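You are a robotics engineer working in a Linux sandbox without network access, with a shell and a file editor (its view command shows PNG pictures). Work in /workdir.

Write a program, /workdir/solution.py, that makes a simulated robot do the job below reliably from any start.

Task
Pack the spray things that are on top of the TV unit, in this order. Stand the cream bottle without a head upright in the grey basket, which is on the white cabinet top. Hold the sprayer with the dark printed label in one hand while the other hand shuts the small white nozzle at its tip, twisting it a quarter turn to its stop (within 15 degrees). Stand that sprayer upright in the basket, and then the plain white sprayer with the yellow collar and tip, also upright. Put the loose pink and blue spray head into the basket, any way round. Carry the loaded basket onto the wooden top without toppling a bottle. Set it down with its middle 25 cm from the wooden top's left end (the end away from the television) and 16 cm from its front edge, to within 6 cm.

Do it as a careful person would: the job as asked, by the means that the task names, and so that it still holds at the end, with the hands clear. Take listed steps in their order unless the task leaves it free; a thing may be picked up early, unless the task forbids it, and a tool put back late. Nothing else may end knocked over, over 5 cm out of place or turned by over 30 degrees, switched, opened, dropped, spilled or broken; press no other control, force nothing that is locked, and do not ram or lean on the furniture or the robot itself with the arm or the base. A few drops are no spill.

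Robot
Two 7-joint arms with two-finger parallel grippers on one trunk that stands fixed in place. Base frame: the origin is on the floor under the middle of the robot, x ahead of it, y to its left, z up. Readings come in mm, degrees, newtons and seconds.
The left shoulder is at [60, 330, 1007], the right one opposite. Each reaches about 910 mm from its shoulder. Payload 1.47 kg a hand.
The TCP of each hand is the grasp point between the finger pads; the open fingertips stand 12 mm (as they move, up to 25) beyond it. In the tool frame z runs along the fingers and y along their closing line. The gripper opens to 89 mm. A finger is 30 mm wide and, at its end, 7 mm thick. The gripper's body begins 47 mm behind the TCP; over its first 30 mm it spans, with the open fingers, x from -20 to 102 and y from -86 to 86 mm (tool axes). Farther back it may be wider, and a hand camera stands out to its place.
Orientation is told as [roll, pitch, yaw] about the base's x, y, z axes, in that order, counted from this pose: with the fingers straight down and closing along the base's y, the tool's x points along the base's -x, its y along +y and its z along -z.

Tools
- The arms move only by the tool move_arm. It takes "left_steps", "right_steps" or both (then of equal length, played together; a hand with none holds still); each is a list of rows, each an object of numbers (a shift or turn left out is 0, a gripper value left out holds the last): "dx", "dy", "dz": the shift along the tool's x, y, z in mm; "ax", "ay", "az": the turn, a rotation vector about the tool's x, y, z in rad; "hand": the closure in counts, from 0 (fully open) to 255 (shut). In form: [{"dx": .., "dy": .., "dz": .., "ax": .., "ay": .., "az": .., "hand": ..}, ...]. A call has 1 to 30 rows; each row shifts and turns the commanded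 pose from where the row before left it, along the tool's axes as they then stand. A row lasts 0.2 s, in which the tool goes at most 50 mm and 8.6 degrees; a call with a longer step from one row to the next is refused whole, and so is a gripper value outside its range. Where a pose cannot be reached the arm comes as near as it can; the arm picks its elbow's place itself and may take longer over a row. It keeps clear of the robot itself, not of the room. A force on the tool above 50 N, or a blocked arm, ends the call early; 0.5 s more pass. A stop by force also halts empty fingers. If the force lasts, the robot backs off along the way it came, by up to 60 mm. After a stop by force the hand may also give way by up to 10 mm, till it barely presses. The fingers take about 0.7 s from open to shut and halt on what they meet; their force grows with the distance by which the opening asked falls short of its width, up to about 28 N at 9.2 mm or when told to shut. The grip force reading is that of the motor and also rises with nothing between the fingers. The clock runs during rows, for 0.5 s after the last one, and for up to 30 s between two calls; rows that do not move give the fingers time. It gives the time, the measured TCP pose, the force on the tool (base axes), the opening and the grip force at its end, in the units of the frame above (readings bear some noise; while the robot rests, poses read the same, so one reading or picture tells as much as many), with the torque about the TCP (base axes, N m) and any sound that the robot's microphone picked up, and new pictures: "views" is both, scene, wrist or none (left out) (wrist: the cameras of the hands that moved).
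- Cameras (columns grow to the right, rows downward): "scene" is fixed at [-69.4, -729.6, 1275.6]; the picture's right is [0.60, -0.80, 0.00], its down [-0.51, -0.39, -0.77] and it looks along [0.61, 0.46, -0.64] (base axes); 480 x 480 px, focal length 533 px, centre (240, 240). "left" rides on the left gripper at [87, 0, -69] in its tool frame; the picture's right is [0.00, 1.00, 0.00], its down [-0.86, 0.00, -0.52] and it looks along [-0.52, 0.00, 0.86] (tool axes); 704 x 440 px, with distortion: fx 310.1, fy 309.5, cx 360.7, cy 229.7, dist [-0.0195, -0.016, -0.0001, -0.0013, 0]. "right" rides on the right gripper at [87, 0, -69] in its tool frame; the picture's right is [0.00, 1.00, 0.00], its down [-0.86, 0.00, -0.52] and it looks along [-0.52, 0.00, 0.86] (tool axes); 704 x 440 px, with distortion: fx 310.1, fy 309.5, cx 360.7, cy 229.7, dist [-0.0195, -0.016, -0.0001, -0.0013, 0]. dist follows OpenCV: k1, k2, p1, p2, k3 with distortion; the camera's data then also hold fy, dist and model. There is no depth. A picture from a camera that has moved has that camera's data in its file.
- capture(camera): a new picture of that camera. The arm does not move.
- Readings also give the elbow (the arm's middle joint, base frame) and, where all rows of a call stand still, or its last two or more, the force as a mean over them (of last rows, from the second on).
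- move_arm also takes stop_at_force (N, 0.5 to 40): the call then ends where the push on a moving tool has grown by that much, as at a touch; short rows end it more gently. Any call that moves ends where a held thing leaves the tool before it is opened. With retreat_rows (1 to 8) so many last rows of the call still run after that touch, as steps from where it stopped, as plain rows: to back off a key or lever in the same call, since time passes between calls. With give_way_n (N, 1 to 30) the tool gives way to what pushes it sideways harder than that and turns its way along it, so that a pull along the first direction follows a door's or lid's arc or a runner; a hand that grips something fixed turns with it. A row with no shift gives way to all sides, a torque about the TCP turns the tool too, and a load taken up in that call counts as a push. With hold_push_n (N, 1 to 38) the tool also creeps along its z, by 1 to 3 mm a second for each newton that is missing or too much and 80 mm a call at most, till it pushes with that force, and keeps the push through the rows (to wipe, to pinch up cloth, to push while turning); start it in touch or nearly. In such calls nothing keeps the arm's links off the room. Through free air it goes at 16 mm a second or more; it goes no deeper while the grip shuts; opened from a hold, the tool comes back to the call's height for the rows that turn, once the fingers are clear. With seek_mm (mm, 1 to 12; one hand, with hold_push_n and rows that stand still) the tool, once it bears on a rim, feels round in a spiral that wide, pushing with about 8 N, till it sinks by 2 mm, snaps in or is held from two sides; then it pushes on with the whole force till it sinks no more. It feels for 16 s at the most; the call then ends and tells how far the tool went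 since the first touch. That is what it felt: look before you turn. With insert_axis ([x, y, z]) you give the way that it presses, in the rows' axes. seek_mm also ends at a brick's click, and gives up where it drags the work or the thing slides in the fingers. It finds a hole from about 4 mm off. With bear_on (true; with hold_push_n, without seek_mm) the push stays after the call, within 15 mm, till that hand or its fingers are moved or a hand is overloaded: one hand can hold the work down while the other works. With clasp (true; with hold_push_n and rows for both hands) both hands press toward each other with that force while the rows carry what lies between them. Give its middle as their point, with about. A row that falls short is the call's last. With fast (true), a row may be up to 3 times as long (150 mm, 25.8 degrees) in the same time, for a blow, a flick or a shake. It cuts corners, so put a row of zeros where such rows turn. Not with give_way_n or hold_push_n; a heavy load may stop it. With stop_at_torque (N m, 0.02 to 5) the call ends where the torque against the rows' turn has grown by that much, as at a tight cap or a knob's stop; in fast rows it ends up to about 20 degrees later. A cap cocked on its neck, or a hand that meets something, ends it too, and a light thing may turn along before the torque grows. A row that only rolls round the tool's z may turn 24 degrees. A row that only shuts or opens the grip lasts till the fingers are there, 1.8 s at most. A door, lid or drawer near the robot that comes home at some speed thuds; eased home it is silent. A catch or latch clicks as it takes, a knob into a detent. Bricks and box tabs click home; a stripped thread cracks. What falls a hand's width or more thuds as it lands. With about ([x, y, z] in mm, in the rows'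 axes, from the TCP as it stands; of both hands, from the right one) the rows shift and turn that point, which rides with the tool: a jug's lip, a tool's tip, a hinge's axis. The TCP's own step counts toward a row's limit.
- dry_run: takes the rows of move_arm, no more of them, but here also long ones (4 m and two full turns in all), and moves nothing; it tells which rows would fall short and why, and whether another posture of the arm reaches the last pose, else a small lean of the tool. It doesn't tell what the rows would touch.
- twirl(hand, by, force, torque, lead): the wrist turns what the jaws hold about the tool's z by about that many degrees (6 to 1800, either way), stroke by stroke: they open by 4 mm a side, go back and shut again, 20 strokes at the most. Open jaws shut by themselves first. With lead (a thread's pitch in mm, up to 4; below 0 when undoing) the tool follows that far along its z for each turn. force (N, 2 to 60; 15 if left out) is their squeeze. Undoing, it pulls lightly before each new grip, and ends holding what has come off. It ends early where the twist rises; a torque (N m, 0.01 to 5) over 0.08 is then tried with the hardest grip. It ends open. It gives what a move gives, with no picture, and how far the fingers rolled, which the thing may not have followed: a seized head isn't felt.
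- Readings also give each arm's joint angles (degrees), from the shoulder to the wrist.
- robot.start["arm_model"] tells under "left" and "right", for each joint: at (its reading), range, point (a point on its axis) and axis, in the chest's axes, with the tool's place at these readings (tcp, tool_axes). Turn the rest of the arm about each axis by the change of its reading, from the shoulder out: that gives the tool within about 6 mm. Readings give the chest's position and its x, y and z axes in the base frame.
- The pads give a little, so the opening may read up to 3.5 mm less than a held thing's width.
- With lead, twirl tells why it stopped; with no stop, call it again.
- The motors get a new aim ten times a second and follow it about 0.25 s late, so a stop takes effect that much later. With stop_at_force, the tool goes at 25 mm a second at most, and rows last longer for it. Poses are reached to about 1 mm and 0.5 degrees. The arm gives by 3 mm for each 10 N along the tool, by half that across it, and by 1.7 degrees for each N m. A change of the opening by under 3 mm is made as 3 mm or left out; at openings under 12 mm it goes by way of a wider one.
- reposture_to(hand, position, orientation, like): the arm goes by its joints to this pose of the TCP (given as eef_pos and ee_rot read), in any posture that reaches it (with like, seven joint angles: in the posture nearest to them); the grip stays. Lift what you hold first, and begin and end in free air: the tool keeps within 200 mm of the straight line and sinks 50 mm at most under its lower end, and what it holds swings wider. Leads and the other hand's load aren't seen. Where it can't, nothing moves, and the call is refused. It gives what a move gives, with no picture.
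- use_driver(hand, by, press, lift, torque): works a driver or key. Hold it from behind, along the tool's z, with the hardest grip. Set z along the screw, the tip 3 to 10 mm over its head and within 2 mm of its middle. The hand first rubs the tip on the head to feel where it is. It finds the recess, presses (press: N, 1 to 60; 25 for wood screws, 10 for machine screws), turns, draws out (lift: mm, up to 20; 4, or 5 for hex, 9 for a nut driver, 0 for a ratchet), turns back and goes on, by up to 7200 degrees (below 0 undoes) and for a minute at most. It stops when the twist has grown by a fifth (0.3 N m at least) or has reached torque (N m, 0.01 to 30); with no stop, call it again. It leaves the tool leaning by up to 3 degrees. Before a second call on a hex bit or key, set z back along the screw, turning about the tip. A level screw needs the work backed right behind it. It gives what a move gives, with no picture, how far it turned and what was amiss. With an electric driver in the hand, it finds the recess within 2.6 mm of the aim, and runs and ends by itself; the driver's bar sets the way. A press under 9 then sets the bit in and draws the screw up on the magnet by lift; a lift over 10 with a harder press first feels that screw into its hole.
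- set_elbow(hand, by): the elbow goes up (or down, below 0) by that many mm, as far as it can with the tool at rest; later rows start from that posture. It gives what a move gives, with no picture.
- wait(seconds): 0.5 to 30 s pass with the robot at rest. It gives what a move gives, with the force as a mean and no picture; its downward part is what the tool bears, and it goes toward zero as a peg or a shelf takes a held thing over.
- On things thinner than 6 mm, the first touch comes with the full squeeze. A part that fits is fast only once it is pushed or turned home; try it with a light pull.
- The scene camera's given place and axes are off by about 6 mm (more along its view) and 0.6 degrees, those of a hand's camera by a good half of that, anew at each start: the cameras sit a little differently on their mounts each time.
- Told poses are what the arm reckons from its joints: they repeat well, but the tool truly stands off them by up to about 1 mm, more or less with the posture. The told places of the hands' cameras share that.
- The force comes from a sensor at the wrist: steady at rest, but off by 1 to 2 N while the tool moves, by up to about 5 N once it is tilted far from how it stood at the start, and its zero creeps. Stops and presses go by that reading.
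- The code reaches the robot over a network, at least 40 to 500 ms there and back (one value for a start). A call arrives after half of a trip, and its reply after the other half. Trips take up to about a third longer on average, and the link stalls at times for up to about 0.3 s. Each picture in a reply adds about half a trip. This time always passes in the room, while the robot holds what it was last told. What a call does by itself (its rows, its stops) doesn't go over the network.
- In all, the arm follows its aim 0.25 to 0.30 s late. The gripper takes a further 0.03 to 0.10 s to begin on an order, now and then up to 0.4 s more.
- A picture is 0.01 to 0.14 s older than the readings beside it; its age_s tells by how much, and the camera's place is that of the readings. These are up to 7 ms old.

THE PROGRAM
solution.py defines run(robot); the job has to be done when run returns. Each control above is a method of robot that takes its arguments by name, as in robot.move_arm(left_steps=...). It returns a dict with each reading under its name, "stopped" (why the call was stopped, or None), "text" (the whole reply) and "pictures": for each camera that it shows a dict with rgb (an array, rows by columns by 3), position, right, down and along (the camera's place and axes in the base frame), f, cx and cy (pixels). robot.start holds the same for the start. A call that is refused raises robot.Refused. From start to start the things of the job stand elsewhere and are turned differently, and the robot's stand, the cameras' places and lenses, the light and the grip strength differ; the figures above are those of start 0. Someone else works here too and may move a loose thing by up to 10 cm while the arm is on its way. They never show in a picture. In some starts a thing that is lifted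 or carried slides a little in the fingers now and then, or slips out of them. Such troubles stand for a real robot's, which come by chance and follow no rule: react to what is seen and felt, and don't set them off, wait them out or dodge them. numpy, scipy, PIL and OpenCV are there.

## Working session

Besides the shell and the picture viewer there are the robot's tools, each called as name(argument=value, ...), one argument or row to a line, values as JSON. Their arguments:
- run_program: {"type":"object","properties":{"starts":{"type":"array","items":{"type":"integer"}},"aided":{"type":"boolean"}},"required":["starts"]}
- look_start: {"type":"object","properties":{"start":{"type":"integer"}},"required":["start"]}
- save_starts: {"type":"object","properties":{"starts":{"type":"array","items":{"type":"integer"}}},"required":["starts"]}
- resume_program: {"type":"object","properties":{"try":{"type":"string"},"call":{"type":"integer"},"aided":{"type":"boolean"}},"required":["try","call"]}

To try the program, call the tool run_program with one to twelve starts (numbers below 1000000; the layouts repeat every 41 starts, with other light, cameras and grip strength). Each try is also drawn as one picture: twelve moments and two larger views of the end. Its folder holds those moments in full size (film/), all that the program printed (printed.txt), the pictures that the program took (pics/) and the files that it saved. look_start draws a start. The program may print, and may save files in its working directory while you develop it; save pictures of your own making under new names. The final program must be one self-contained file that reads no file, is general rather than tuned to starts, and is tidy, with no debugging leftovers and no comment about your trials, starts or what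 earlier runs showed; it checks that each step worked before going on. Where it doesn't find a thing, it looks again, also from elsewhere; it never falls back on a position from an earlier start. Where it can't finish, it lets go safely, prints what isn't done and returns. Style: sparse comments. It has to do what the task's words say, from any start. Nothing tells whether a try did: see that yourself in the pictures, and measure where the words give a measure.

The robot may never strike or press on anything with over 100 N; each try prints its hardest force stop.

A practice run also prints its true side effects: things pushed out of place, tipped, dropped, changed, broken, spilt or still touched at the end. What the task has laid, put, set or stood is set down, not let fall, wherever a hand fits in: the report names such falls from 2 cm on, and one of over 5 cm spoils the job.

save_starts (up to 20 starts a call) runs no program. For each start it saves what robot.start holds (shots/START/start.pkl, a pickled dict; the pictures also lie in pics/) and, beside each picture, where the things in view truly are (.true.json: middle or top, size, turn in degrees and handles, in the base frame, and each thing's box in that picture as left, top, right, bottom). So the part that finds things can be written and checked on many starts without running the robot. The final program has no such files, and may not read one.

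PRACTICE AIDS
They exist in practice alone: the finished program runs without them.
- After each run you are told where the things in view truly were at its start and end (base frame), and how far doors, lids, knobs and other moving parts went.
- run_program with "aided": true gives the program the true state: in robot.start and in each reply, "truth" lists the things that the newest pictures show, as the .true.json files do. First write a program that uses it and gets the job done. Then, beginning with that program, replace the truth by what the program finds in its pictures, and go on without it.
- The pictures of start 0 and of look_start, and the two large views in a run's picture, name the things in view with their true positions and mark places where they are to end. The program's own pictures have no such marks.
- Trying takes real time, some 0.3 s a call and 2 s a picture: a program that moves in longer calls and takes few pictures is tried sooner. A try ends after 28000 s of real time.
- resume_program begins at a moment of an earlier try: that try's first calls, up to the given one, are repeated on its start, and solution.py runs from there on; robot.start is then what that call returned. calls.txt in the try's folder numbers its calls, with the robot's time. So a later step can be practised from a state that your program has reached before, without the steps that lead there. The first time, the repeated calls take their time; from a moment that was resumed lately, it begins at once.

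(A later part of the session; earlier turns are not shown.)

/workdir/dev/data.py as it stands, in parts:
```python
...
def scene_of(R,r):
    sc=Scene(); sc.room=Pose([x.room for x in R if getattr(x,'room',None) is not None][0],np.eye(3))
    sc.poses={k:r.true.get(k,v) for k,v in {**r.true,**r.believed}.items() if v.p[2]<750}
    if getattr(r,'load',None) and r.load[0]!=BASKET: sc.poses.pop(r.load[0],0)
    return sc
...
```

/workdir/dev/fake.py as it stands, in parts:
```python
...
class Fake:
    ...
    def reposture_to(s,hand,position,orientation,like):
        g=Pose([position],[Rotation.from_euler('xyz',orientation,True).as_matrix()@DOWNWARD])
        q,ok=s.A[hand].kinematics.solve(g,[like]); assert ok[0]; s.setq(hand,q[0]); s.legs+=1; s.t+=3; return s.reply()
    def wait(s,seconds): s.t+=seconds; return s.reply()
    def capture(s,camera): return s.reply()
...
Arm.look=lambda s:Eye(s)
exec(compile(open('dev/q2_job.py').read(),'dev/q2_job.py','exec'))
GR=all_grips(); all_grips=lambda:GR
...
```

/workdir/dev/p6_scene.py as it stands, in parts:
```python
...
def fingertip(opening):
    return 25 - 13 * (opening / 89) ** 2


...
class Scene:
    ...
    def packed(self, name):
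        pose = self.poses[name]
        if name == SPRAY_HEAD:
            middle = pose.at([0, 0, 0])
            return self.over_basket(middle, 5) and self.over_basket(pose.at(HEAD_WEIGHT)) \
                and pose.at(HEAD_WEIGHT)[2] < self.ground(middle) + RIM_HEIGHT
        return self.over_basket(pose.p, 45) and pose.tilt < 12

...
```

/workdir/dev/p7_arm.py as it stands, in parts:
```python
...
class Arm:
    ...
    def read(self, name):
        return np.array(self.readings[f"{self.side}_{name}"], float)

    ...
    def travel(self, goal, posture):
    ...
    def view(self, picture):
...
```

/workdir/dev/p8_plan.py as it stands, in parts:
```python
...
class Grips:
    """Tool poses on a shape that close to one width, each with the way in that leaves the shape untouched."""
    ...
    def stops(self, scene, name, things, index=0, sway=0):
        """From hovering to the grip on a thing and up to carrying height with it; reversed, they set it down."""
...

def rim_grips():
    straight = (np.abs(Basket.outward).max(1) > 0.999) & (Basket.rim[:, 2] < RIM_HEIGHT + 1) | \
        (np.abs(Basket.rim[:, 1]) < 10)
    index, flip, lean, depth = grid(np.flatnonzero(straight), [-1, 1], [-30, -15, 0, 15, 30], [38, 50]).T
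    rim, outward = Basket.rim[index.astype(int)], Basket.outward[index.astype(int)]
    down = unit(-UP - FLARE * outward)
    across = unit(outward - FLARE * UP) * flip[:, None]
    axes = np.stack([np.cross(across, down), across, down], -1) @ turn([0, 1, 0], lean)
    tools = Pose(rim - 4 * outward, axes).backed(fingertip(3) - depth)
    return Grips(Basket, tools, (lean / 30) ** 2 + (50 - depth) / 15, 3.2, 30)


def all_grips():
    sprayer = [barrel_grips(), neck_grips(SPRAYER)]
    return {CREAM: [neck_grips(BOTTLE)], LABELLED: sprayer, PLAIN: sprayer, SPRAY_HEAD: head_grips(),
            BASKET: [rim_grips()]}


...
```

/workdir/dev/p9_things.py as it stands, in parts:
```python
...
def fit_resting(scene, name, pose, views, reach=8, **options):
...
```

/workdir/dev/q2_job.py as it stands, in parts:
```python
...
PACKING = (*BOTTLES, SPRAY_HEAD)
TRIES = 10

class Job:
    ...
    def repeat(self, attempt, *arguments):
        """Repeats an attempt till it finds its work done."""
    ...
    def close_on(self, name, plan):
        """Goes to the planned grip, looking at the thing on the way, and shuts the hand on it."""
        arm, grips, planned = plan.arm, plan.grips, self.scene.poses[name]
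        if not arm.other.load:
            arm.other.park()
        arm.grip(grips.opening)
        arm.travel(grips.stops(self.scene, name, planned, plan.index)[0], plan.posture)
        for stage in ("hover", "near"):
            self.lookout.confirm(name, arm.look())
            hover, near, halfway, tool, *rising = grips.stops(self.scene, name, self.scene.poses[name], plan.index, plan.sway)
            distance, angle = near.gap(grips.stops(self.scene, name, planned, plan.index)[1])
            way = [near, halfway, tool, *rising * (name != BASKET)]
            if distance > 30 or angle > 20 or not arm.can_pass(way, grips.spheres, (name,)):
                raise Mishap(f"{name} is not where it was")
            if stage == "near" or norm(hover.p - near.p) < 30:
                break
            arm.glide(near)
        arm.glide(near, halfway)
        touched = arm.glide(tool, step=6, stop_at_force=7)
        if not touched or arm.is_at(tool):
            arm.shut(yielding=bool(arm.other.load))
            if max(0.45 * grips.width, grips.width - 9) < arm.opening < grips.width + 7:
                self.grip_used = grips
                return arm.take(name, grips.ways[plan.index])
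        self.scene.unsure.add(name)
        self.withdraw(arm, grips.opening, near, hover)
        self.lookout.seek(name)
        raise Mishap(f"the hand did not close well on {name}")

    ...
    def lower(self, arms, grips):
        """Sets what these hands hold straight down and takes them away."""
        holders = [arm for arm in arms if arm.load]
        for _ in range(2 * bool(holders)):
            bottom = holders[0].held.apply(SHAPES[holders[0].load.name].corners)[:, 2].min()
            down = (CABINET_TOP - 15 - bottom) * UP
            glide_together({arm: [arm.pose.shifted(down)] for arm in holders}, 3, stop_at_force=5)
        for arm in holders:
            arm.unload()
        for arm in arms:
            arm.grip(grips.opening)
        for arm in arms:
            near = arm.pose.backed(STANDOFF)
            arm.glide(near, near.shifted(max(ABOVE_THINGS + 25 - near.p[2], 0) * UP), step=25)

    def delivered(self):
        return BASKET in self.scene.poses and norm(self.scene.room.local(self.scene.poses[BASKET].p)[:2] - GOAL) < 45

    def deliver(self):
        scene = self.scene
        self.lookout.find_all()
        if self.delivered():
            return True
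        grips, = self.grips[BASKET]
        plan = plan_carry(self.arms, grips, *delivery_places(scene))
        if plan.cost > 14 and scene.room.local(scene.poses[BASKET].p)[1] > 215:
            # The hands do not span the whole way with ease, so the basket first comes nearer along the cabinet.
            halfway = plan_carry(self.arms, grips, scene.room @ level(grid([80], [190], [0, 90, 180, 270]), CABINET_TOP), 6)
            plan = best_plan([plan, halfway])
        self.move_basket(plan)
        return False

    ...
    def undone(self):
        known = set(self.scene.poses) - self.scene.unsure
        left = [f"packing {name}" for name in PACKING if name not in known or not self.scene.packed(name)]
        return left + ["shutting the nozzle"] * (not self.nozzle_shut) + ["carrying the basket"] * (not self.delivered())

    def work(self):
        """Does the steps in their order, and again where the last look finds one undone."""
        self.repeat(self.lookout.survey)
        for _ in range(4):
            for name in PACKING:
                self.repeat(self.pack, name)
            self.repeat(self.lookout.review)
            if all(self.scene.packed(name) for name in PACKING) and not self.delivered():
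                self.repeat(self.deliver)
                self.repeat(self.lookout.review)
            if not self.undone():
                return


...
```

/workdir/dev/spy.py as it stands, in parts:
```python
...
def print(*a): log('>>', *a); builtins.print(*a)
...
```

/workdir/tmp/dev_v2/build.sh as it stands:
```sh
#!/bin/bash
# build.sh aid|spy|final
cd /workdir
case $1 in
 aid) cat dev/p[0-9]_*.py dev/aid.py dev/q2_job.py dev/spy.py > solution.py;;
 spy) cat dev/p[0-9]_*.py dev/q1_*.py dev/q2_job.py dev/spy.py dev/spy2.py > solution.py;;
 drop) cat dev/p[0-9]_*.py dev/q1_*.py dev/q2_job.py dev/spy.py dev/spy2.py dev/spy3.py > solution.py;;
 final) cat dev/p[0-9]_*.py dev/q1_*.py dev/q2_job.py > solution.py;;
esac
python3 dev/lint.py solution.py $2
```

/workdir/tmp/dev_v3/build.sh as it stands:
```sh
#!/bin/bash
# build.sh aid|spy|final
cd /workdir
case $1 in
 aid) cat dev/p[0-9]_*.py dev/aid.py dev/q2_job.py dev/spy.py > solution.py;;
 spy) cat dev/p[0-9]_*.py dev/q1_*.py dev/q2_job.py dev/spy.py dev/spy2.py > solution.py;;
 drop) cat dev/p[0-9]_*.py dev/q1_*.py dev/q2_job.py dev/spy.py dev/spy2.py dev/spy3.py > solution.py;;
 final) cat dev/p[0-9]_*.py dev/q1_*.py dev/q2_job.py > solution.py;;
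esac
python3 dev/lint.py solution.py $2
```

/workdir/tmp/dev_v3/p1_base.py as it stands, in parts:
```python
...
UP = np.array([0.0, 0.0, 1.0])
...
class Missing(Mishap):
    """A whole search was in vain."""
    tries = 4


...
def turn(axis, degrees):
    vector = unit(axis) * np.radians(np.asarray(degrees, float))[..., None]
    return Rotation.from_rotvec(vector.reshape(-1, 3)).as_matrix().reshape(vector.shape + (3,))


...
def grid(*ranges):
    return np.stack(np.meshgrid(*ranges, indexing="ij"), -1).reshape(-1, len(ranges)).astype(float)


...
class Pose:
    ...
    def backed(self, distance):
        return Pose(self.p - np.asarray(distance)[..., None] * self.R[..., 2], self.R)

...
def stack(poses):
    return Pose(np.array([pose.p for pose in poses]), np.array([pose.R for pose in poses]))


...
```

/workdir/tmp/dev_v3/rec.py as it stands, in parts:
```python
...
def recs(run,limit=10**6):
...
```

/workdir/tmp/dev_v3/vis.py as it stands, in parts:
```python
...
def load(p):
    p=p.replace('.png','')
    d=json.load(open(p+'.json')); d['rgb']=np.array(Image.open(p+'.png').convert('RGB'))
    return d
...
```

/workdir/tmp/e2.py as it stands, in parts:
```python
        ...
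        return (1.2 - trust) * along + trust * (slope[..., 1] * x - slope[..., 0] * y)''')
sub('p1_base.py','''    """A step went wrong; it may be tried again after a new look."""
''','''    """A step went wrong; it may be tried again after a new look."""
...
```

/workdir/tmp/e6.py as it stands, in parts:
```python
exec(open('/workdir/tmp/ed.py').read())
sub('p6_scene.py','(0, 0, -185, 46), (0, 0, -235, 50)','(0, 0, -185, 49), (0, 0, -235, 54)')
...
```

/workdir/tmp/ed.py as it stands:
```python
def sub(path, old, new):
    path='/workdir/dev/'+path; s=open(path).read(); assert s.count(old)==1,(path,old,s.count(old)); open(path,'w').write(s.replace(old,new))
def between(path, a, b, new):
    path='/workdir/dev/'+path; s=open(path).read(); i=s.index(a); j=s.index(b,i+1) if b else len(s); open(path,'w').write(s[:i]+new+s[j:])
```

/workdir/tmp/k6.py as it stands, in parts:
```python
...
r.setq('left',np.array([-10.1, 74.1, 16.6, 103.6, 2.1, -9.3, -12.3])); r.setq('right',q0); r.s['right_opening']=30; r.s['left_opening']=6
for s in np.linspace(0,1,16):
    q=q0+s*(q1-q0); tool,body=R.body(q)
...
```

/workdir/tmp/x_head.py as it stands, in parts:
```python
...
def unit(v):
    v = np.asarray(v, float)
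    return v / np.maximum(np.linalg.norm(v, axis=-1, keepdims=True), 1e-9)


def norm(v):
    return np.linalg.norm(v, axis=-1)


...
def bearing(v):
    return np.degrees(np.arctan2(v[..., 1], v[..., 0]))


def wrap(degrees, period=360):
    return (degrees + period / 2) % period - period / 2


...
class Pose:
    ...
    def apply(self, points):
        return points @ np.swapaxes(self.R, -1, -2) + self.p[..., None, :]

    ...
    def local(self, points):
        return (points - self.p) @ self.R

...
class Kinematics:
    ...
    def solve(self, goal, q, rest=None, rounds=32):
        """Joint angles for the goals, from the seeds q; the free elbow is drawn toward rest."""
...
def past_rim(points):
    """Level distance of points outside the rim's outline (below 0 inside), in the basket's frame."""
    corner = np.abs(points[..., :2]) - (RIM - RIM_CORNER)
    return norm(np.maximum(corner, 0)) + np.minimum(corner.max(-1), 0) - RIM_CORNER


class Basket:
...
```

```bash
cd /workdir && sed -i "s/^for s in np.linspace(0,1,16):/R.readings.update(r.s)\nfor s in np.linspace(0,1,16):/" tmp/k6.py && OMP_NUM_THREADS=1 python3 tmp/k6.py
```

```text
0.00 [ 393. -410.  860.] gap 46 apart 557 {}
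0.07 [ 411. -384.  856.] gap 58 apart 530 {}
0.13 [ 427. -356.  849.] gap 71 apart 501 {}
0.20 [ 440. -326.  842.] gap 83 apart 472 {}
0.27 [ 451. -295.  834.] gap 94 apart 441 {}
0.33 [ 459. -263.  824.] gap 103 apart 411 {}
0.40 [ 464. -229.  814.] gap 107 apart 379 {}
0.47 [ 466. -195.  803.] gap 109 apart 347 {}
0.53 [ 465. -161.  791.] gap 109 apart 314 {}
0.60 [ 460. -126.  778.] gap 110 apart 281 {}
0.67 [453. -91. 765.] gap 113 apart 248 {}
0.73 [442. -57. 752.] gap 112 apart 215 {}
0.80 [429. -23. 738.] gap 90 apart 183 {}
0.87 [412.  10. 725.] gap 71 apart 152 {}
0.93 [392.  43. 711.] gap 61 apart 125 {}
1.00 [368.  74. 697.] gap 69 apart 104 {}
True [[ 79.  36. -22. 125.   2.  16. 154.]]
True
True
True
True
25 44 46 [440.9  13.9 753.8  11. ] [462.3 245.4 724.8  64. ]
[[368.4  73.5 697.1]] [[ 450.  308.  800.   64.]
 [ 444.  329.  877.   64.]
 [ 438.  351.  954.   64.]
 [ 432.  372. 1031.   64.]
 [ 354.  367. 1039.   64.]
 [ 462.  245.  725.   64.]
 [ 452.  322.  703.   64.]]
```

```bash
cd /workdir && cat > solution.py <<'EOF'
import numpy as np
def show(r, tag):
    print(tag, r["time"], [(t["name"][:15], t["centre"], t.get("tilt")) for t in r.get("truth", []) if t["name"] in ("basket", "triggerless sprayer")])
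def run(robot):
    robot.wait(seconds=5)
    show(robot.capture(camera="scene"), "wait")
    show(robot.capture(camera="left"), "wait")
    like = [78.9, 36.4, -22.2, 124.7, 1.6, 15.5, 154.4]
    r = robot.reposture_to(hand="right", position=[368.3, 40, 830], orientation=[-13.6, 0.2, 85.3], like=like)
    show(robot.capture(camera="right"), "high")
    r = robot.reposture_to(hand="right", position=[368.3, 73.5, 760], orientation=[-13.6, 0.2, 85.3], like=like)
    show(robot.capture(camera="right"), "mid")
    r = robot.reposture_to(hand="right", position=[368.3, 73.5, 696.7], orientation=[-13.6, 0.2, 85.3], like=like)
    show(robot.capture(camera="right"), "low")
EOF
```

```text
(no output)
```

resume_program(
  try="023_start33",
  call=184,
  aided=true,
)

```text
start 33: the program crashed; ended at 424 s after 2 calls; force stops 0; side effects: basket grey is still touched; picture: runs/026_start33/film.png
truly, at the start (base frame, mm): spray bottle middle [505.0, -257.0, 519.0], turned 5.0 degrees; grey basket top [433.0, 249.0, 423.0], turned 91.0 degrees; garden sprayer middle [535.0, -370.0, 519.0], turned -90.0 degrees; triggerless white spray head nozzle middle [535.0, -322.0, 645.0], turned to 90.0 degrees (shut 0.0, open 90.0); triggerless sprayer middle [535.0, -540.0, 519.0], turned -90.0 degrees; pink and blue spray head middle [659.0, 106.0, 451.0], turned -88.0 degrees; basket middle [433.0, 249.0, 473.0], turned 91.0 degrees; wooden tv unit top top [560.0, -390.0, 442.0], turned -90.0 degrees; ceiling light switch middle [703.0, 32.0, 625.0], turned to 6.0 degrees (shut -6.0, open 6.0); wall lights switch middle [703.0, 1.0, 625.0], turned to 6.0 degrees (shut -6.0, open 6.0); tv light switch middle [703.0, -30.0, 625.0], turned to 6.0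 degrees (shut -6.0, open 6.0); triggerless white spray head middle [535.0, -366.0, 550.0], turned -90.0 degrees; triggerless yellow-tipped spray head nozzle middle [535.0, -492.0, 645.0], turned to 90.0 degrees (shut 0.0, open 90.0); triggerless yellow-tipped spray head middle [535.0, -536.0, 550.0], turned -90.0 degrees; pink and blue spray head nozzle middle [662.0, 28.0, 502.0], turned to 90.0 degrees (shut 0.0, open 90.0)
truly, at the end (base frame, mm): spray bottle middle [590.0, 63.0, 501.0], turned 81.0 degrees; grey basket top [532.0, 69.0, 423.0], turned 97.0 degrees; garden sprayer middle [482.0, 124.0, 501.0], turned -128.0 degrees; triggerless sprayer middle [580.0, -39.0, 488.0], turned 40.0 degrees; pink and blue spray head middle [534.0, 107.0, 452.0], turned 124.0 degrees; basket middle [532.0, 69.0, 474.0], turned 97.0 degrees; wooden tv unit top top [560.0, -390.0, 442.0], turned -90.0 degrees; pink and blue spray head nozzle middle [606.0, 145.0, 497.0], turned to 90.0 degrees (shut 0.0, open 90.0); pink and blue spray head trigger middle [579.0, 133.0, 478.0], turned to -0.0 degrees (shut 0.0, open 20.0); cleaning cloth middle [640.0, 323.0, 431.0], its own corners [[609.0, 395.0, 423.0], [601.0, 385.0, 428.0], [583.0, 383.0, 427.0], [606.0, 394.0, 440.0]], 29% lying open; triggerless white spray head middle [484.0, 127.0, 531.0], turned -128.0 degrees; ceiling light switch middle [703.0, 32.0, 625.0], turned to 6.0 degrees (shut -6.0, open 6.0); wall lights switch middle [703.0, 1.0, 625.0], turned to 6.0 degrees (shut -6.0, open 6.0); triggerless yellow-tipped spray head middle [607.0, -45.0, 503.0], turned 40.0 degrees; left white drawer middle [460.0, 188.0, 225.0], slid to 0.0 (shut 0.0, open 260.0); tv light switch middle [703.0, -30.0, 625.0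], turned to 6.0 degrees (shut -6.0, open 6.0)
truly, parts that move: triggerless white spray head nozzle turns from 0 (shut) to 90 (open) degrees: 90 at the start, 90 to 90 on the way, 90 at the end; ceiling light switch turns from -6 (shut) to 6 (open) degrees: 6 at the start, 6 to 6 on the way, 6 at the end; wall lights switch turns from -6 (shut) to 6 (open) degrees: 6 at the start, 6 to 6 on the way, 6 at the end; tv light switch turns from -6 (shut) to 6 (open) degrees: 6 at the start, 6 to 6 on the way, 6 at the end; triggerless yellow-tipped spray head nozzle turns from 0 (shut) to 90 (open) degrees: 90 at the start, 90 to 90 on the way, 90 at the end; pink and blue spray head nozzle turns from 0 (shut) to 90 (open) degrees: 90 at the start, 90 to 90 on the way, 90 at the end; pink and blue spray head trigger turns from 0 (shut) to 20 (open) degrees: -0 at the start, -0 to -0 on the way, -0 at the end; left white drawer slides from 0 (shut) to 260 (open) mm: 0 at the start, 0 to 0 on the way, 0 at the end
Traceback (most recent call last):
  File "solution.py", line 6, in run
    show(robot.capture(camera="scene"), "wait")
    ~~~~^^^^^^^^^^^^^^^^^^^^^^^^^^^^^^^^^^^^^^^
  File "solution.py", line 3, in show
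    print(tag, r["time"], [(t["name"][:15], t["centre"], t.get("tilt")) for t in r.get("truth", []) if t["name"] in ("basket", "triggerless sprayer")])
               ~^^^^^^^^
KeyError: 'time'
```

```bash
cd /workdir && grep -B6 "may have moved" runs/023_start13/log.txt | sed -E 's/  */ /g; s/spy_close\///' | cut -c1-110; sed -n '/^class Basket/,/^SHAPES/p' dev/p3_shapes.py; grep -n "RIM_HEIGHT\|FLARE" dev/p3_shapes.py | head -3; sed -n '/^class Grips/,/^def barrel/p' dev/p8_plan.py
```

```text
 match pink q0.18 e26.1 t167/9 moved 13
 match plai q0.73 e6.2/1 moved 5
119 t245 l move_basket/lower/glide_together [586.3 301.2 483.7] F [-0.6 0. 0.7] o 3.2 stopped in row 3 (left h
120 t246 l move_basket/lower/glide_together [586.3 301.2 483.6] F [ 0.1 -0.1 0.1] o 3.2 stopped in row 3 (left
121 t247 l move_basket/lower/grip [586.2 301.1 483.6] F [ 0. -0.5 -0.2] o 30.0 
122 t249 l lower/glide/glide_together [590.7 317.1 697. ] F [-0.3 -0.3 -0.1] o 30.0 
>> Setback: the pink and blue spray head may have moved.
--
 match crea q0.55 e3.5 moved 19
 match labe q0.21 e15.8/4 moved 9
175 t362 l move_basket/lower/glide_together [568.9 287.7 484.1] F [-0.8 0. 0.9] o 3.2 stopped in row 3 (left h
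176 t363 l move_basket/lower/glide_together [568.4 287.5 484.1] F [-1. -0.6 0.1] o 3.2 stopped in row 2 (left 
177 t364 l move_basket/lower/grip [568.4 287.5 484.1] F [-0.3 -0.4 -0.4] o 30.0 
178 t367 l lower/glide/glide_together [573.3 304.7 696.9] F [-0.3 -0.5 -0.2] o 30.0 
>> Setback: the labelled sprayer may have moved.
--
 DETECT labe True bask e4.5/0 crea e22.7 plai e25.3/4 pink e3.0 t175/15 labe e1.7/0
PLAN the basket left w 3.2 cost 2.1 heading -104 tilt 13 goal [558.2 254.2 420. ] tilt 0 sway 0
191 t389 l close_on/travel [568.4 307.5 696.1] F [-0.4 -0.6 -0.4] o 30.0 1.0 
192 look l move_basket/close_on/look
 match bask q0.61 e1.7/3 moved 12
 match plai q0.43 e2.8/1 moved 26
>> Setback: the plain sprayer may have moved.
--
 match plai q0.44 e2.5/0 moved 1
204 t406 l close_on/glide/glide_together [566.3 301.9 557.8] F [-0.2 -0.6 0.2] o 30.0 
205 look l move_basket/close_on/look
 match bask q0.67 e4.7/0 moved 11
 match crea q0.24 e19.0 moved 4
 match plai q0.42 e5.8/12 moved 3
>> Setback: the cream bottle may have moved.
class Basket:
    rim, outward = basket_loop(step=15)
    rim[:, 2] = rim_height(rim)
    skin = corners = np.r_[rim, basket_loop(0, 4, step=25)[0]]

    @staticmethod
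    def distance(points):
        beyond, height = past_rim(points), np.clip(points[..., 2], 0, rim_height(points) - 3)
        across = beyond + 4 + FLARE * np.maximum(RIM_HEIGHT - height, 0)
        return np.hypot(0.97 * across, points[..., 2] - height) - 3

    @staticmethod
    def outline(_pose, _view, step):
        rim = basket_loop(step=step)[0]
        rim[:, 2] = rim_height(rim)
        return rim, rim + unit(np.roll(rim, -1, 0) - np.roll(rim, 1, 0)), np.full(len(rim), "rim")


CREAM, LABELLED, PLAIN = "the cream bottle", "the labelled sprayer", "the plain sprayer"
SPRAY_HEAD, BASKET = "the pink and blue spray head", "the basket"
BOTTLES = (CREAM, LABELLED, PLAIN)
SHAPES = {BASKET: Basket, CREAM: BOTTLE, LABELLED: SPRAYER, PLAIN: YELLOW_TIPPED, SPRAY_HEAD: HEAD}
7:RIM, RIM_HEIGHT, HANDLE_HEIGHT, RIM_CORNER, FLARE = np.array([166.0, 124.0]), 89.0, 107.0, 45.0, 0.24
109:def basket_loop(height=RIM_HEIGHT, inset=0.0, step=6.0):
111:    radius = RIM_CORNER - FLARE * (RIM_HEIGHT - height) - inset
class Grips:
    """Tool poses on a shape that close to one width, each with the way in that leaves the shape untouched."""

    def __init__(self, shape, tools, costs, width, opening, ways=None):
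        ways = tools.R[..., 2] if ways is None else ways
        self.width, self.opening, self.spheres = width, opening, hand_spheres(opening, width)
        gap = np.min([(shape.distance(tools.shifted(-back * ways).apply(self.spheres[:, :3])) - self.spheres[:, 3]).min(1)
                      for back in range(0, STANDOFF, 12)], 0)
        shut = placed(tools, hand_spheres(width + 4))
        costs = costs + crowding(gap, 1.5, 8)
        free = np.isfinite(costs) & ((shape.distance(shut[..., :3]) - shut[..., 3]).min(1) > -2.5)
        self.tools, self.ways, self.costs = tools[free], ways[free], costs[free]

    def as_held(self, load):
        """The one grip that a hand has on its load."""
        grip = copy.copy(self)
        grip.tools, grip.ways = stack([load.hold.inverse]), load.way[None]
        return grip

    def stops(self, scene, name, things, index=0, sway=0):
        """From hovering to the grip on a thing and up to carrying height with it; reversed, they set it down."""
        tools = things @ self.tools[index]
        way = (things.R @ self.ways[index][..., None])[..., 0]
        near = tools.shifted(-STANDOFF * way)
        hover = near.shifted(np.maximum(ABOVE_THINGS - near.backed(-25).p[..., 2:], 0) * UP)
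        lift = carrying_height(scene, name, things.p) - things.apply(SHAPES[name].corners[::3])[..., 2].min(-1)
        rising = [tools.shifted(sway + np.multiply.outer(40 + share * (lift - 40), UP)) for share in (0, 0.5, 1)]
        return [hover, near, tools.shifted(-STANDOFF / 2 * way), tools, *rising]


def carrying_height(scene, name, places):
    """Just above the basket's handles, or above all things where a taller one stands near."""
    low = CABINET_TOP + HANDLE_HEIGHT + 38
    points = np.concatenate([pose.apply(SHAPES[each].skin) for each, pose in scene.poses.items() if each != name])
    tall = points[points[:, 2] > low - 15, :2]
    crowded = norm(places[..., None, :2] - tall).min(-1, initial=FAR) < 70
    return np.where(crowded | (name == SPRAY_HEAD), ABOVE_THINGS - 15, low)


def neck_grips(shape):
    """Grips round a bottle's neck; the costly ones are for a bottle that has fallen over."""
    heading, tilt, roll, height, back = grid(np.arange(0, 360, 15), [25, 35, 45, 55, 70, 85, 100], [180, 0],
                                             [130, 115], [4, 14]).T
    tools = Pose(np.outer(height, UP), aim(heading, tilt, roll)).backed(back)
    costs = ((np.minimum(tilt, 80) - 40) / 25) ** 2 + 3 * (roll == 0) + 2 * (height < 130) + 2 * (back > 4)
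    if shape is BOTTLE:
        return Grips(shape, tools, costs, 37, 66)
    # A sprayer's head would hook the fingers on a slanting way out.
    return Grips(shape, tools, costs + 2, 37, 66, unit(tools.R[..., 2] * [1, 1, 0]))


def barrel_grips():
```

```bash
cd /workdir && python3 - <<'EOF'
import pickle,numpy as np
for run in ('023_start13','023_start32','023_start24','023_start121','023_start104','023_start99'):
    O=pickle.load(open(f'runs/{run}/obs.pkl','rb')); last=None; print(run)
    for o in O:
        T=o['truth']
        if 'basket' in T and T['basket']['centre'][2]<700:
            cur=(T['basket']['centre'][:2],T['basket']['yaw'])
            if last is None or np.abs(np.subtract(cur[0],last[0])).max()>1.5 or abs(cur[1]-last[1])>0.9:
                b=o.get('poses',{}).get('the basket')
                print('  ',o['n'],o['cam'],cur, b and (b[0][:2].round(), round(np.degrees(np.arctan2(b[1][1,0],b[1][0,0])),1)))
            last=cur
EOF
grep -E "close_on/shut.* o [0-9]\." runs/023_start{13,32,24,121,104,99}/log.txt | sed -E 's/  */ /g; s/runs.023_//' | cut -c1-120
```

```text
023_start13
   0 right ([623.0, 177.0], -16.0) None
   118 right ([622.0, 171.0], -15.0) (array([620., 173.]), np.float64(164.2))
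   151 left ([622.0, 166.0], -15.0) (array([622., 167.]), np.float64(164.8))
   163 left ([621.0, 160.0], -15.0) (array([622., 162.]), np.float64(165.1))
   172 right ([619.0, 155.0], -15.0) (array([620., 156.]), np.float64(165.2))
   227 left ([619.0, 149.0], -14.0) (array([620., 151.]), np.float64(165.6))
   239 left ([617.0, 143.0], -14.0) (array([618., 144.]), np.float64(165.9))
   248 right ([616.0, 137.0], -14.0) (array([617., 139.]), np.float64(165.9))
   262 right ([560.0, 254.0], -12.0) (array([559., 254.]), np.float64(167.8))
023_start32
   0 right ([550.0, 115.0], 97.0) None
   115 right ([547.0, 115.0], 98.0) (array([549., 116.]), np.float64(97.2))
   129 right ([564.0, 256.0], 112.0) (array([566., 257.]), np.float64(111.8))
   206 right ([562.0, 255.0], 113.0) (array([564., 255.]), np.float64(112.4))
   208 right ([562.0, 255.0], 112.0) (array([564., 255.]), np.float64(112.3))
   220 right ([581.0, 131.0], -180.0) (array([583., 132.]), np.float64(-179.8))
   230 right ([578.0, 129.0], 179.0) (array([579., 132.]), np.float64(-179.6))
   245 right ([634.0, -303.0], -180.0) (array([ 637., -303.]), np.float64(-179.7))
023_start24
   0 right ([545.0, 108.0], -96.0) None
   143 right ([550.0, 106.0], -97.0) (array([549., 105.]), np.float64(83.3))
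   158 left ([558.0, -307.0], -108.0) (array([ 543., -307.]), np.float64(75.2))
023_start121
   0 right ([602.0, 126.0], 169.0) None
   116 right ([601.0, 128.0], 169.0) (array([603., 127.]), np.float64(169.1))
   148 right ([599.0, 122.0], 169.0) (array([600., 123.]), np.float64(168.8))
   163 right ([633.0, -257.0], -180.0) (array([ 630., -256.]), np.float64(-179.5))
023_start104
   0 right ([476.0, 102.0], -14.0) None
   138 right ([479.0, 103.0], -13.0) (array([475., 105.]), np.float64(166.6))
   153 right ([537.0, -308.0], 1.0) (array([ 535., -305.]), np.float64(-179.5))
023_start99
   0 right ([468.0, 71.0], -3.0) None
   121 left ([461.0, 76.0], -2.0) (array([471.,  72.]), np.float64(176.6))
   135 left ([461.0, 76.0], -3.0) (array([471.,  72.]), np.float64(176.6))
   157 right ([460.0, 69.0], -3.0) (array([464.,  70.]), np.float64(177.1))
   172 right ([532.0, -304.0], 0.0) (array([ 533., -306.]), np.float64(-179.9))
start13/log.txt:115 t239 l spy_close/close_on/shut [586.3 301.2 483.7] F [-0.2 0.5 -0.1] o 3.2 
start13/log.txt:146 t313 l spy_close/close_on/shut [585.8 295.7 484.4] F [ 0.1 0. -0.2] o 3.2 
start13/log.txt:158 t334 l spy_close/close_on/shut [584.5 290. 484.5] F [0. 0.4 0. ] o 3.2 
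start13/log.txt:170 t356 l spy_close/close_on/shut [568.7 287.5 484.1] F [-0.4 -0.1 -0.1] o 3.2 
start13/log.txt:222 t433 l spy_close/close_on/shut [581. 277.1 483.6] F [ 0.2 -0.3 0.1] o 3.2 
start13/log.txt:234 t452 l spy_close/close_on/shut [579.3 272.2 484.1] F [-0.1 -0.1 -0.2] o 3.2 
start13/log.txt:246 t471 l spy_close/close_on/shut [578. 266. 483.4] F [0.1 0. 0. ] o 3.2 
start13/log.txt:253 t482 r spy_close/close_on/shut [600.3 24.1 483.9] F [ 0.8 -2.4 0.3] o 3.2 
start13/log.txt:275 t523 l spy_close/close_on/shut [771.3 58.9 550.2] F [ 0. -0.6 2.4] o 5.2 
start32/log.txt:112 t244 l spy_close/close_on/shut [652.1 205.7 484.9] F [ 0.2 -0.2 0. ] o 3.3 
start32/log.txt:120 t257 r spy_close/close_on/shut [432.4 115.2 483.9] F [-2.8 0.1 0.3] o 3.3 
start32/log.txt:171 t373 l spy_close/close_on/shut [507.6 -19.8 484.3] F [ 0.5 -0.3 0.7] o 4.5 
start32/log.txt:203 t435 l spy_close/close_on/shut [645.8 355.8 485.1] F [0.5 0.1 0.4] o 3.3 
start32/log.txt:211 t451 r spy_close/close_on/shut [461.1 202.9 483. ] F [-2.8 -1.2 0.2] o 3.3 
start32/log.txt:228 t483 l spy_close/close_on/shut [471.1 246.4 485.8] F [-0.7 0.5 3.9] o 4.5 
start32/log.txt:235 t495 r spy_close/close_on/shut [587.7 14.5 484. ] F [ 1.1 -2.5 0.3] o 3.3 
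start24/log.txt:114 t244 r spy_close/close_on/shut [ 573.8 -207.8 482. ] F [-0.4 0.6 -0.4] o 4.4 
start24/log.txt:140 t301 l spy_close/close_on/shut [438.6 149.1 484.5] F [-0.4 0.4 0.2] o 3.3 
start24/log.txt:148 t315 r spy_close/close_on/shut [602.9 -59. 496.6] F [-0.3 -3.6 0.2] o 6.8 
start121/log.txt:113 t253 r spy_close/close_on/shut [731. -13.6 602.8] F [-0.1 -0.5 3.3] o 4.6 
start121/log.txt:145 t322 l spy_close/close_on/shut [573.9 247.9 496.4] F [-0.4 1.2 0. ] o 3.0 
start121/log.txt:153 t336 r spy_close/close_on/shut [597.7 8.9 483.3] F [ 0. -3.2 0. ] o 3.0 
start104/log.txt:113 t236 l spy_close/close_on/shut [652.2 55.3 603.2] F [-0.1 -0.3 4.3] o 4.8 
start104/log.txt:135 t284 l spy_close/close_on/shut [435.6 231.5 484.1] F [-0.2 -0.7 0. ] o 3.2 
start104/log.txt:143 t297 r spy_close/close_on/shut [470.6 -11.8 482.6] F [ 0.8 -2.8 0.9] o 3.2 
start99/log.txt:117 t278 l spy_close/close_on/shut [658.9 5. 557.7] F [1.1 0. 1.1] o 4.3 
start99/log.txt:154 t367 l spy_close/close_on/shut [401.7 187.7 484.6] F [0.3 0.2 0. ] o 3.2 
start99/log.txt:162 t381 r spy_close/close_on/shut [477.8 -44.8 483.5] F [ 0.7 -3.1 0.3] o 3.2 
```

```bash
cd /workdir && cat > tmp/k7.py <<'EOF'
exec(open('/workdir/dev/rec.py').read())
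out=[]
for run in sys.argv[1:]:
    R=recs(run)
    for a,b in zip(R,R[1:]):
        if 'move_basket' in a.why and BASKET in a.true and b.n-a.n<=2 or 'move_basket' in a.why and BASKET in a.true and a.view.tool.p[2]<620:
            t=a.true[BASKET]; side=unit((a.view.tool.p-t.p)*[1,1,0]); bel=a.believed[BASKET]
            sc=scene_of(a) if 'scene_of' in globals() else None
            f,q=fit_resting(sc,BASKET,bel,[a.view])
            def e(p):
                k=np.argmin(norm(t.apply(Basket.rim)[:,:2]-a.view.tool.p[:2])); P=p.apply(Basket.rim); pt=t.apply(Basket.rim)[k]
                return -past_rim(p.local(pt)), wrap(bearing(p.R[:,0])-bearing(t.R[:,0]),180)
            out.append((a.view.tool.p[2]<620,*e(bel),*e(f)))
out=np.array(out)
for near in (0,1):
    o=out[out[:,0]==near][:,1:]; print(near,len(o),'mean',o.mean(0),'sd',o.std(0),'max',np.abs(o).max(0))
print(out[out[:,0]==1][:,1:].T)
EOF
grep -n "def scene_of" -A8 dev/ds.py; OMP_NUM_THREADS=1 python3 tmp/k7.py 023_start13 023_start32 023_start24 023_start121 023_start104 023_start99 023_start33 020_start103 020_start107 020_start108 020_start110 020_start120
```

```text
Traceback (most recent call last):
  File "/workdir/tmp/k7.py", line 8, in <module>
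    sc=scene_of(a) if 'scene_of' in globals() else None
       ~~~~~~~~^^^
TypeError: scene_of() missing 1 required positional argument: 'r'
```

```bash
cd /workdir && grep -n "def scene_of" -A8 dev/*.py | head -12; sed -n '/^def fit_resting/,/^def /p' dev/p9_things.py; sed -n 105,125p dev/p3_shapes.py; cat dev/p5_find.py | head -60
```

```text
dev/data.py:28:def scene_of(R,r):
dev/data.py-29-    sc=Scene(); sc.room=Pose([x.room for x in R if getattr(x,'room',None) is not None][0],np.eye(3))
dev/data.py-30-    sc.poses={k:r.true.get(k,v) for k,v in {**r.true,**r.believed}.items() if v.p[2]<750}
dev/data.py-31-    if getattr(r,'load',None) and r.load[0]!=BASKET: sc.poses.pop(r.load[0],0)
dev/data.py-32-    return sc
dev/data.py-33-def label(im,t): cv2.putText(im,t,(4,16),0,.55,(0,255,255),2); return im
dev/data.py-34-def bright(v): return np.clip(v.rgb*(215/np.percentile(v.rgb,98)),0,255).astype(np.uint8)
dev/data.py-35-if __name__=='__main__' and sys.argv[0].endswith('data.py'):
dev/data.py-36-    R=records(sys.argv[1]); a,b=map(int,sys.argv[2:4])
def fit_resting(scene, name, pose, views, reach=8, **options):
    if name == BASKET:
        return fit(scene, name, pose, views, Pose(pose.p, np.eye(3)), [reach, reach, 0, 0, 0, reach / 3], **options)
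    if name in BOTTLES and pose.tilt < 1:
        return fit(scene, name, pose, views, Pose(pose.p, np.eye(3)), [reach, reach, 0, 0, 0, reach], **options)
    pivot, rocking = Pose(pose.at(HEAD_WEIGHT), np.eye(3)), max(4, reach / 2)
    return fit(scene, name, pose, views, pivot, [reach, reach, reach / 3, rocking, rocking, reach], **options)


def fit_held(scene, load, tool, views):
    ("pink", rod([38, 0, 82], [1, 0, 0], [(0, 7.5), (8, 7.5), (11, 5)], 8))] + [
    ("tube", rod(a, b - a, [(0, 2.2), (norm(b - a), 2.2)], 6)) for a, b in itertools.pairwise(TUBE)])


def basket_loop(height=RIM_HEIGHT, inset=0.0, step=6.0):
    """Points round the basket's wall at a height, and their level outward normals."""
    radius = RIM_CORNER - FLARE * (RIM_HEIGHT - height) - inset
    angles = np.radians(np.add.outer(np.arange(4) * 90, np.linspace(0, 90, 8)))
    centres = np.array([[1, 1], [-1, 1], [-1, -1], [1, -1]])[:, None] * (RIM - RIM_CORNER)
    loop = (centres + radius * np.stack([np.cos(angles), np.sin(angles)], -1)).reshape(-1, 2)
    loop = np.c_[loop, np.full(len(loop), height)]
    points, ahead = lines(np.r_[loop, loop[:1]], step=step)
    return points, np.cross(ahead - points, UP)


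def rim_height(points):
    handle = (np.abs(points[..., 0]) > 120) * np.cos(np.minimum(np.abs(points[..., 1]) / 68, 1) * np.pi / 2) ** 2
    return RIM_HEIGHT + (HANDLE_HEIGHT - RIM_HEIGHT) * handle


def past_rim(points):


# ---------------------------------------------------------------- finding things

def mount_error(views):
    """How far a hand's camera sits off its told place, from the open fingers' outline."""
    points, ahead = lines([(16.2, 50.9, 0), (16.2, 50.9, 9.3), (16.2, 46.5, 9.3)], [(13.3, 44, 9.9), (-11.2, 44, 9.9)],
                          [(-13.2, 44, 7.9), (-13.2, 44, -22)], step=1.0)
    mirror = np.array([1, -1, 1])
    points, ahead = MOUNT.local(np.r_[points, ahead * mirror]), MOUNT.local(np.r_[ahead, points * mirror])

    def score(shifts, sigma):
        total = 0
        for view in views:
            pixels = view.pixels(points - shifts[:, None])
            way, rise = unit(view.pixels(ahead - shifts[:, None]) - pixels), view.read("light slope", pixels, sigma)
            total += (rise[..., 1] * way[..., 0] - rise[..., 0] * way[..., 1]).mean(1) / len(views)
        return total

    shift, _ = search(lambda shifts: score(shifts, 3), np.zeros(3), [3] * 3)
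    shift, quality = search(lambda shifts: score(shifts, 0), shift, [0.7] * 3)
    return shift if quality > 0.3 else np.zeros(3)


def in_batches(score, rows, size=2000):
    return np.concatenate([score(rows[i:i + size]) for i in range(0, len(rows), size)])


def find_room(views):
    """The room's frame: on the floor under the wooden top's front left corner."""
    wood = lines([(0, CABINET_RIGHT, WOOD_TOP), (0, 0, WOOD_TOP)], step=15), \
        lines([(0, 0, WOOD_TOP), (WALL, 0, WOOD_TOP)], step=8)
    cabinet = [(0, CABINET_RIGHT), (CABINET_FRONT, CABINET_RIGHT), (CABINET_FRONT, CABINET_LEFT), (WALL, CABINET_LEFT)]
    edges = wood + (lines([(x, y, CABINET_TOP) for x, y in cabinet], step=25),
                    lines([(WALL, 0, WOOD_TOP), (WALL, -550, WOOD_TOP)], step=30))

    def score(rows, sigma):
        poses, total = level(rows, 0), 0
        for view in views:
            for points, ahead in edges:
                total += view.edges(poses.apply(points), poses.apply(ahead), sigma).mean(1)
            for points, ahead in wood:
                out = np.cross(UP, ahead - points) * (5 + 3 * sigma)
                inner, outer = (view.project(poses.apply(points + side * out)) for side in (-1, 1))
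                step = view.read("warm", inner, 1.5) - view.read("warm", outer, 1.5)
                total += (np.clip(step / 0.3, -1, 1) * view.read("visible", inner) * view.read("visible", outer)).mean(1)
        return total / len(views)

    rows = grid(np.arange(250, 700, 8.0), np.arange(-350, 250, 8.0), [-4, 0, 4])
    starts = peaks(rows, in_batches(lambda part: score(part, 3), rows), [25, 25, 10], 3)
    fits = [search(lambda part: score(part, 2), row, [5, 5, 1.5], count=80) for row in starts]
    row, quality = search(lambda part: score(part, 0), max(fits, key=lambda fit: fit[1])[0], [2, 2, 0.3], count=80)
    return level(row, 0), quality
```

```bash
cd /workdir && sed -i 's/sc=scene_of(a) if .*/sc=scene_of(R,a)/' tmp/k7.py && OMP_NUM_THREADS=1 python3 tmp/k7.py 023_start13 023_start32 023_start24 023_start121 023_start104 023_start99 023_start33 020_start103 020_start107 020_start108 020_start110 020_start120
```

```text
0 44 mean [-0.8  0.2 -2.3  0.5] sd [2.5 0.7 2.5 1. ] max [5.7 2.6 6.8 2.6]
1 40 mean [-2.1  0.5 -4.   0.1] sd [2.2 0.9 1.1 0.4] max [5.4 2.4 5.8 0.9]
[[-0.9 -1.9 -2.5 -3.1 -2.2 -3.8 -2.4 -3.3 -2.  -2.1 -2.1 -3.1 -0.5 -2.1  0.4 -1.2 -4.3 -4.1  1.  -4.9 -5.4  1.5 -3.8  0.4 -1.7  1.8 -2.7 -4.7  3.1  2.   2.2 -4.5 -4.6
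  -4.9 -4.4 -3.3 -3.  -1.2 -2.4 -2.2]
 [ 0.7  1.7  2.1  2.2  0.8  2.4  2.   2.2  2.   0.3  0.5 -0.6 -0.3  0.3 -0.5  0.2 -0.4  0.2 -0.3 -0.2  0.1  0.6  0.5 -0.3  0.4 -0.5  0.2  0.1  1.8  0.1 -0.2  0.3 -0.1
   0.2  0.3  0.5  1.1  0.6 -0.5 -0.2]
 [-5.1 -4.  -4.2 -4.3 -3.4 -5.2 -5.6 -4.4 -4.2 -3.6 -0.9 -3.8 -1.9 -4.2 -4.2 -2.4 -5.5 -3.8 -4.9 -4.9 -5.7 -2.9 -4.  -5.8 -4.1 -5.1 -4.2 -4.1 -1.7 -3.1 -2.9 -4.8 -3.8
  -4.8 -5.5 -4.1 -4.5 -3.  -3.9 -3.2]
 [ 0.2 -0.1  0.1  0.2  0.6  0.4  0.6  0.  -0.   0.4  0.2 -0.9  0.8  0.6 -0.1  0.  -0.4  0.4 -0.2 -0.2  0.2  0.   0.1  0.2  0.8 -0.6  0.4  0.1  0.2  0.7 -0.4  0.5 -0.2
   0.6  0.1  0.6  0.4  0.1 -0.7 -0.2]]
```

```bash
cd /workdir && python3 - <<'EOF'
exec(open('tmp/ed.py').read())
between('p8_plan.py', 'def rim_grips():', 'def all_grips():', '''def rim_grips():
    """Grips on the flat parts of the wall; on a rounded corner the shutting fingers would jerk the basket round."""
    flat = (np.abs(Basket.rim[:, :2]) < [78, 10]).any(1)
    index, flip, lean, depth = grid(np.flatnonzero(flat), [-1, 1], [-30, -15, 0, 15, 30], [38, 50]).T
    rim, outward = Basket.rim[index.astype(int)], Basket.outward[index.astype(int)]
    down = unit(-UP - FLARE * outward)
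    across = unit(outward - FLARE * UP) * flip[:, None]
    axes = np.stack([np.cross(across, down), across, down], -1) @ turn([0, 1, 0], lean)
    tools = Pose(rim - outward, axes).backed(fingertip(3) - depth)
    return Grips(Basket, tools, (lean / 30) ** 2 + (50 - depth) / 15, 3.2, 30)


''')
sub('q2_job.py', '''        arm.travel(grips.stops(self.scene, name, planned, plan.index)[0], plan.posture)
''', '''        hover = grips.stops(self.scene, name, planned, plan.index)[0]
        arm.travel(hover, arm.kinematics.solve(stack([hover]), [plan.posture])[0][0])
''')
sub('q2_job.py', '''        for _ in range(2 * bool(holders)):
''', '''        for force in (5, 9) * bool(holders):
''')
sub('q2_job.py', '3, stop_at_force=5)\n        for arm in holders', '3, stop_at_force=force)\n        for arm in holders')
sub('q2_job.py', 'TRIES = 10', 'TRIES = 16')
sub('p1_base.py', 'tries = 4', 'tries = 6')
EOF
cat > tmp/t.py <<'EOF'
exec(open('/workdir/dev/off.py').read())
g=rim_grips(); print(len(g.tools)); print(np.unique(g.tools.p[:,:2].round(-1),axis=0).T)
print((np.abs(Basket.rim[:, :2]) < [78, 10]).any(1).sum()*20, Basket.rim[(np.abs(Basket.rim[:, :2]) < [78, 10]).any(1)].round().T)
EOF
python3 tmp/t.py; cat dev/all.sh
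```

```text
328
[[-160. -160. -160.  -80.  -80.  -70.  -70.  -60.  -60.  -50.  -50.  -40.  -40.  -30.  -30.  -20.  -20.  -10.  -10.   -0.    0.   10.   10.   20.   20.   30.   30.
    40.   40.   50.   50.   60.   60.   70.   70.   80.   80.  160.  160.  160.]
 [ -10.    0.   10. -120.  120. -120.  120. -120.  120. -120.  120. -120.  120. -120.  120. -120.  120. -120.  120. -120.  120. -120.  120. -120.  120. -120.  120.
  -120.  120. -120.  120. -120.  120. -120.  120. -120.  120.  -10.    0.   10.]]
440 [[  68.   53.   38.   23.    8.   -8.  -23.  -38.  -53.  -68. -166.  -68.  -53.  -38.  -23.   -8.    8.   23.   38.   53.   68.  166.]
 [ 124.  124.  124.  124.  124.  124.  124.  124.  124.  124.    0. -124. -124. -124. -124. -124. -124. -124. -124. -124. -124.   -0.]
 [  89.   89.   89.   89.   89.   89.   89.   89.   89.   89.  107.   89.   89.   89.   89.   89.   89.   89.   89.   89.   89.  107.]]
#!/bin/bash
# usage: all.sh script args... ; splits the args over two processes
export OMP_NUM_THREADS=1 OPENBLAS_NUM_THREADS=1; s=$1; shift; a=(); b=(); k=0
for x in "$@"; do if ((k++%2)); then b+=($x); else a+=($x); fi; done
python3 $s "${a[@]}" > /workdir/tmp/fa.txt 2>&1 & python3 $s "${b[@]}" > /workdir/tmp/fb.txt 2>&1; wait; cat /workdir/tmp/fa.txt /workdir/tmp/fb.txt | uniq -c | sed 's/^ *1 //'
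```

```bash
cd /workdir && dev/all.sh dev/fake.py $(seq 0 39) | sed -E 's/ legs.*//; s/bas //g' | sort -n | cut -c1-200
```

```text
0 ok l c6.4 -37,117>-72|r c6.4 19,-120>-72|l c11.9 -52,117>0|r c11.9 34,-120>0|l c4.5 -61,117>0|r c4.5 37,-117>0
Setback: the basket was in the way of the pink and blue spray head.
Setback: the basket was in the way of the pink and blue spray head.
Setback: the basket was in the way of the pink and blue spray head.
Setback: the basket was in the way of the pink and blue spray head.
Setback: the basket was in the way of the pink and blue spray head.
Setback: the basket was in the way of the pink and blue spray head.
Setback: the basket was in the way of the pink and blue spray head.
Setback: the basket was in the way of the pink and blue spray head.
Setback: the basket was in the way of the pink and blue spray head.
1 ok l c2.2 -68,-117>-157|r c2.2 22,117>-157|l c4.2 52,-117>180|r c4.2 -22,117>180
2 ok r c15.0 7,117>89
3 ok l c4.7 61,-117>180|r c4.7 -7,117>180
4 ok l c5.4 162,3>105|r c5.4 -159,-6>105
5 ok pin r c4.1|l c12.7 -61,-120>-105|r c12.7 159,0>-105
6 ok l c5.6 52,-119>180|r c5.6 -22,117>180
7 ok l c4.8 -22,-117>-109|r c4.8 159,6>-109|pin r c9.4|l c8.3 -162,-3>-75|r c8.3 159,6>-75
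8 ok l c5.6 -46,117>0|r c5.6 22,-117>0
9 ok l c4.0 -61,117>0|r c4.0 22,-117>0
10 ok l c2.4 159,-6>89|r c2.4 -159,-6>89|pin l c6.5|l c5.9 162,-3>105|r c5.9 -159,-6>105
11 ok l c6.2 -64,120>0|r c6.2 22,-117>0
12 ok l c3.7 -61,117>0|r c3.7 22,-117>0
13 ok l c1.6 -68,117>-15|r c1.6 14,-117>-15|l c4.9 -61,117>0|r c4.9 14,-117>0
14 ok pin l c5.6|l c4.6 61,-117>180|r c4.6 22,117>180
15 ok l c5.7 -49,120>0|r c5.7 22,-117>0
16 ok l c9.3 -46,-117>-105|r c9.3 159,0>-105
17 ok l c1.8 68,117>-3|r c1.8 -22,-117>-3|l c3.9 -52,117>0|r c3.9 22,-117>0
18 ok pin l c4.0|l c3.6 61,-117>180|r c3.6 -22,117>180
19 ok l c3.8 68,-117>180|r c3.8 7,117>180
20 ok l c9.3 -46,-117>-105|r c9.3 159,0>-105
21 ok l c7.8 -68,-117>180|r c7.8 22,117>180|r c15.6 -7,117>89
22 ok l c4.0 -52,117>0|r c4.0 22,-117>0
23 ok pin r c6.8|l c4.4 -68,117>0|r c4.4 37,-117>0
24 ok l c2.5 -159,6>-90|r c2.5 159,6>-90
25 ok l c4.4 -61,117>0|r c4.4 7,-117>0
26 ok l c8.9 -49,120>0|r c8.9 -1,-117>0
27 ok l c4.4 162,-3>89|r c4.4 -159,-6>89
28 ok l c1.0 68,-117>149|r c1.0 -22,117>149|l c9.3 159,0>105|r c9.3 -37,117>105
29 ok l c4.3 -61,117>0|r c4.3 22,-117>0
30 ok l c8.3 46,117>75|r c8.3 -159,-6>75
31 ok l c4.1 -52,117>0|r c4.1 14,-117>0
32 ok l c5.1 22,117>97|r c5.1 -159,-6>97|pin r c8.6|l c11.6 61,120>89|r c11.6 -159,-6>89
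33 ok pin l c6.4|l c16.2 37,117>89|r c16.2 -159,-6>89|l c4.1 162,-3>89|r c4.1 -159,-6>89
34 ok l c6.2 -22,-117>-89|r c6.2 159,6>-89|l c8.6 -34,-120>-105|r c8.6 159,6>-105
35 ok l c5.3 -162,-3>-75|r c5.3 159,6>-75
36 ok l c2.8 -159,6>-90|r c2.8 159,6>-90
37 ok l c4.9 -61,117>0|r c4.9 -1,-117>0
38 ok pin r c4.2|l c9.3 -46,-117>-105|r c9.3 159,0>-105
39 ok l c5.7 49,-120>180|r c5.7 -22,117>180
```

```bash
cd /workdir && python3 - <<'EOF'
exec(open('tmp/ed.py').read())
sub('q2_job.py', '''        if self.delivered():
            return True
        grips, =''', '''        if self.delivered() or not all(scene.packed(name) for name in PACKING):
            return True
        grips, =''')
sub('q2_job.py', '''            self.repeat(self.lookout.review)
            if all(self.scene.packed(name) for name in PACKING) and not self.delivered():
                self.repeat(self.deliver)
                self.repeat(self.lookout.review)
            if not self.undone():
''', '''            for step in (self.lookout.review, self.deliver, self.lookout.review):
                self.repeat(step)
            if not self.undone():
''')
EOF
dev/build.sh spy && OMP_NUM_THREADS=1 python3 dev/fake.py 3
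```

```text
3 ok bas l c4.7 61,-117>180|bas r c4.7 -7,117>180 legs 26 sim 237 cpu 12
```

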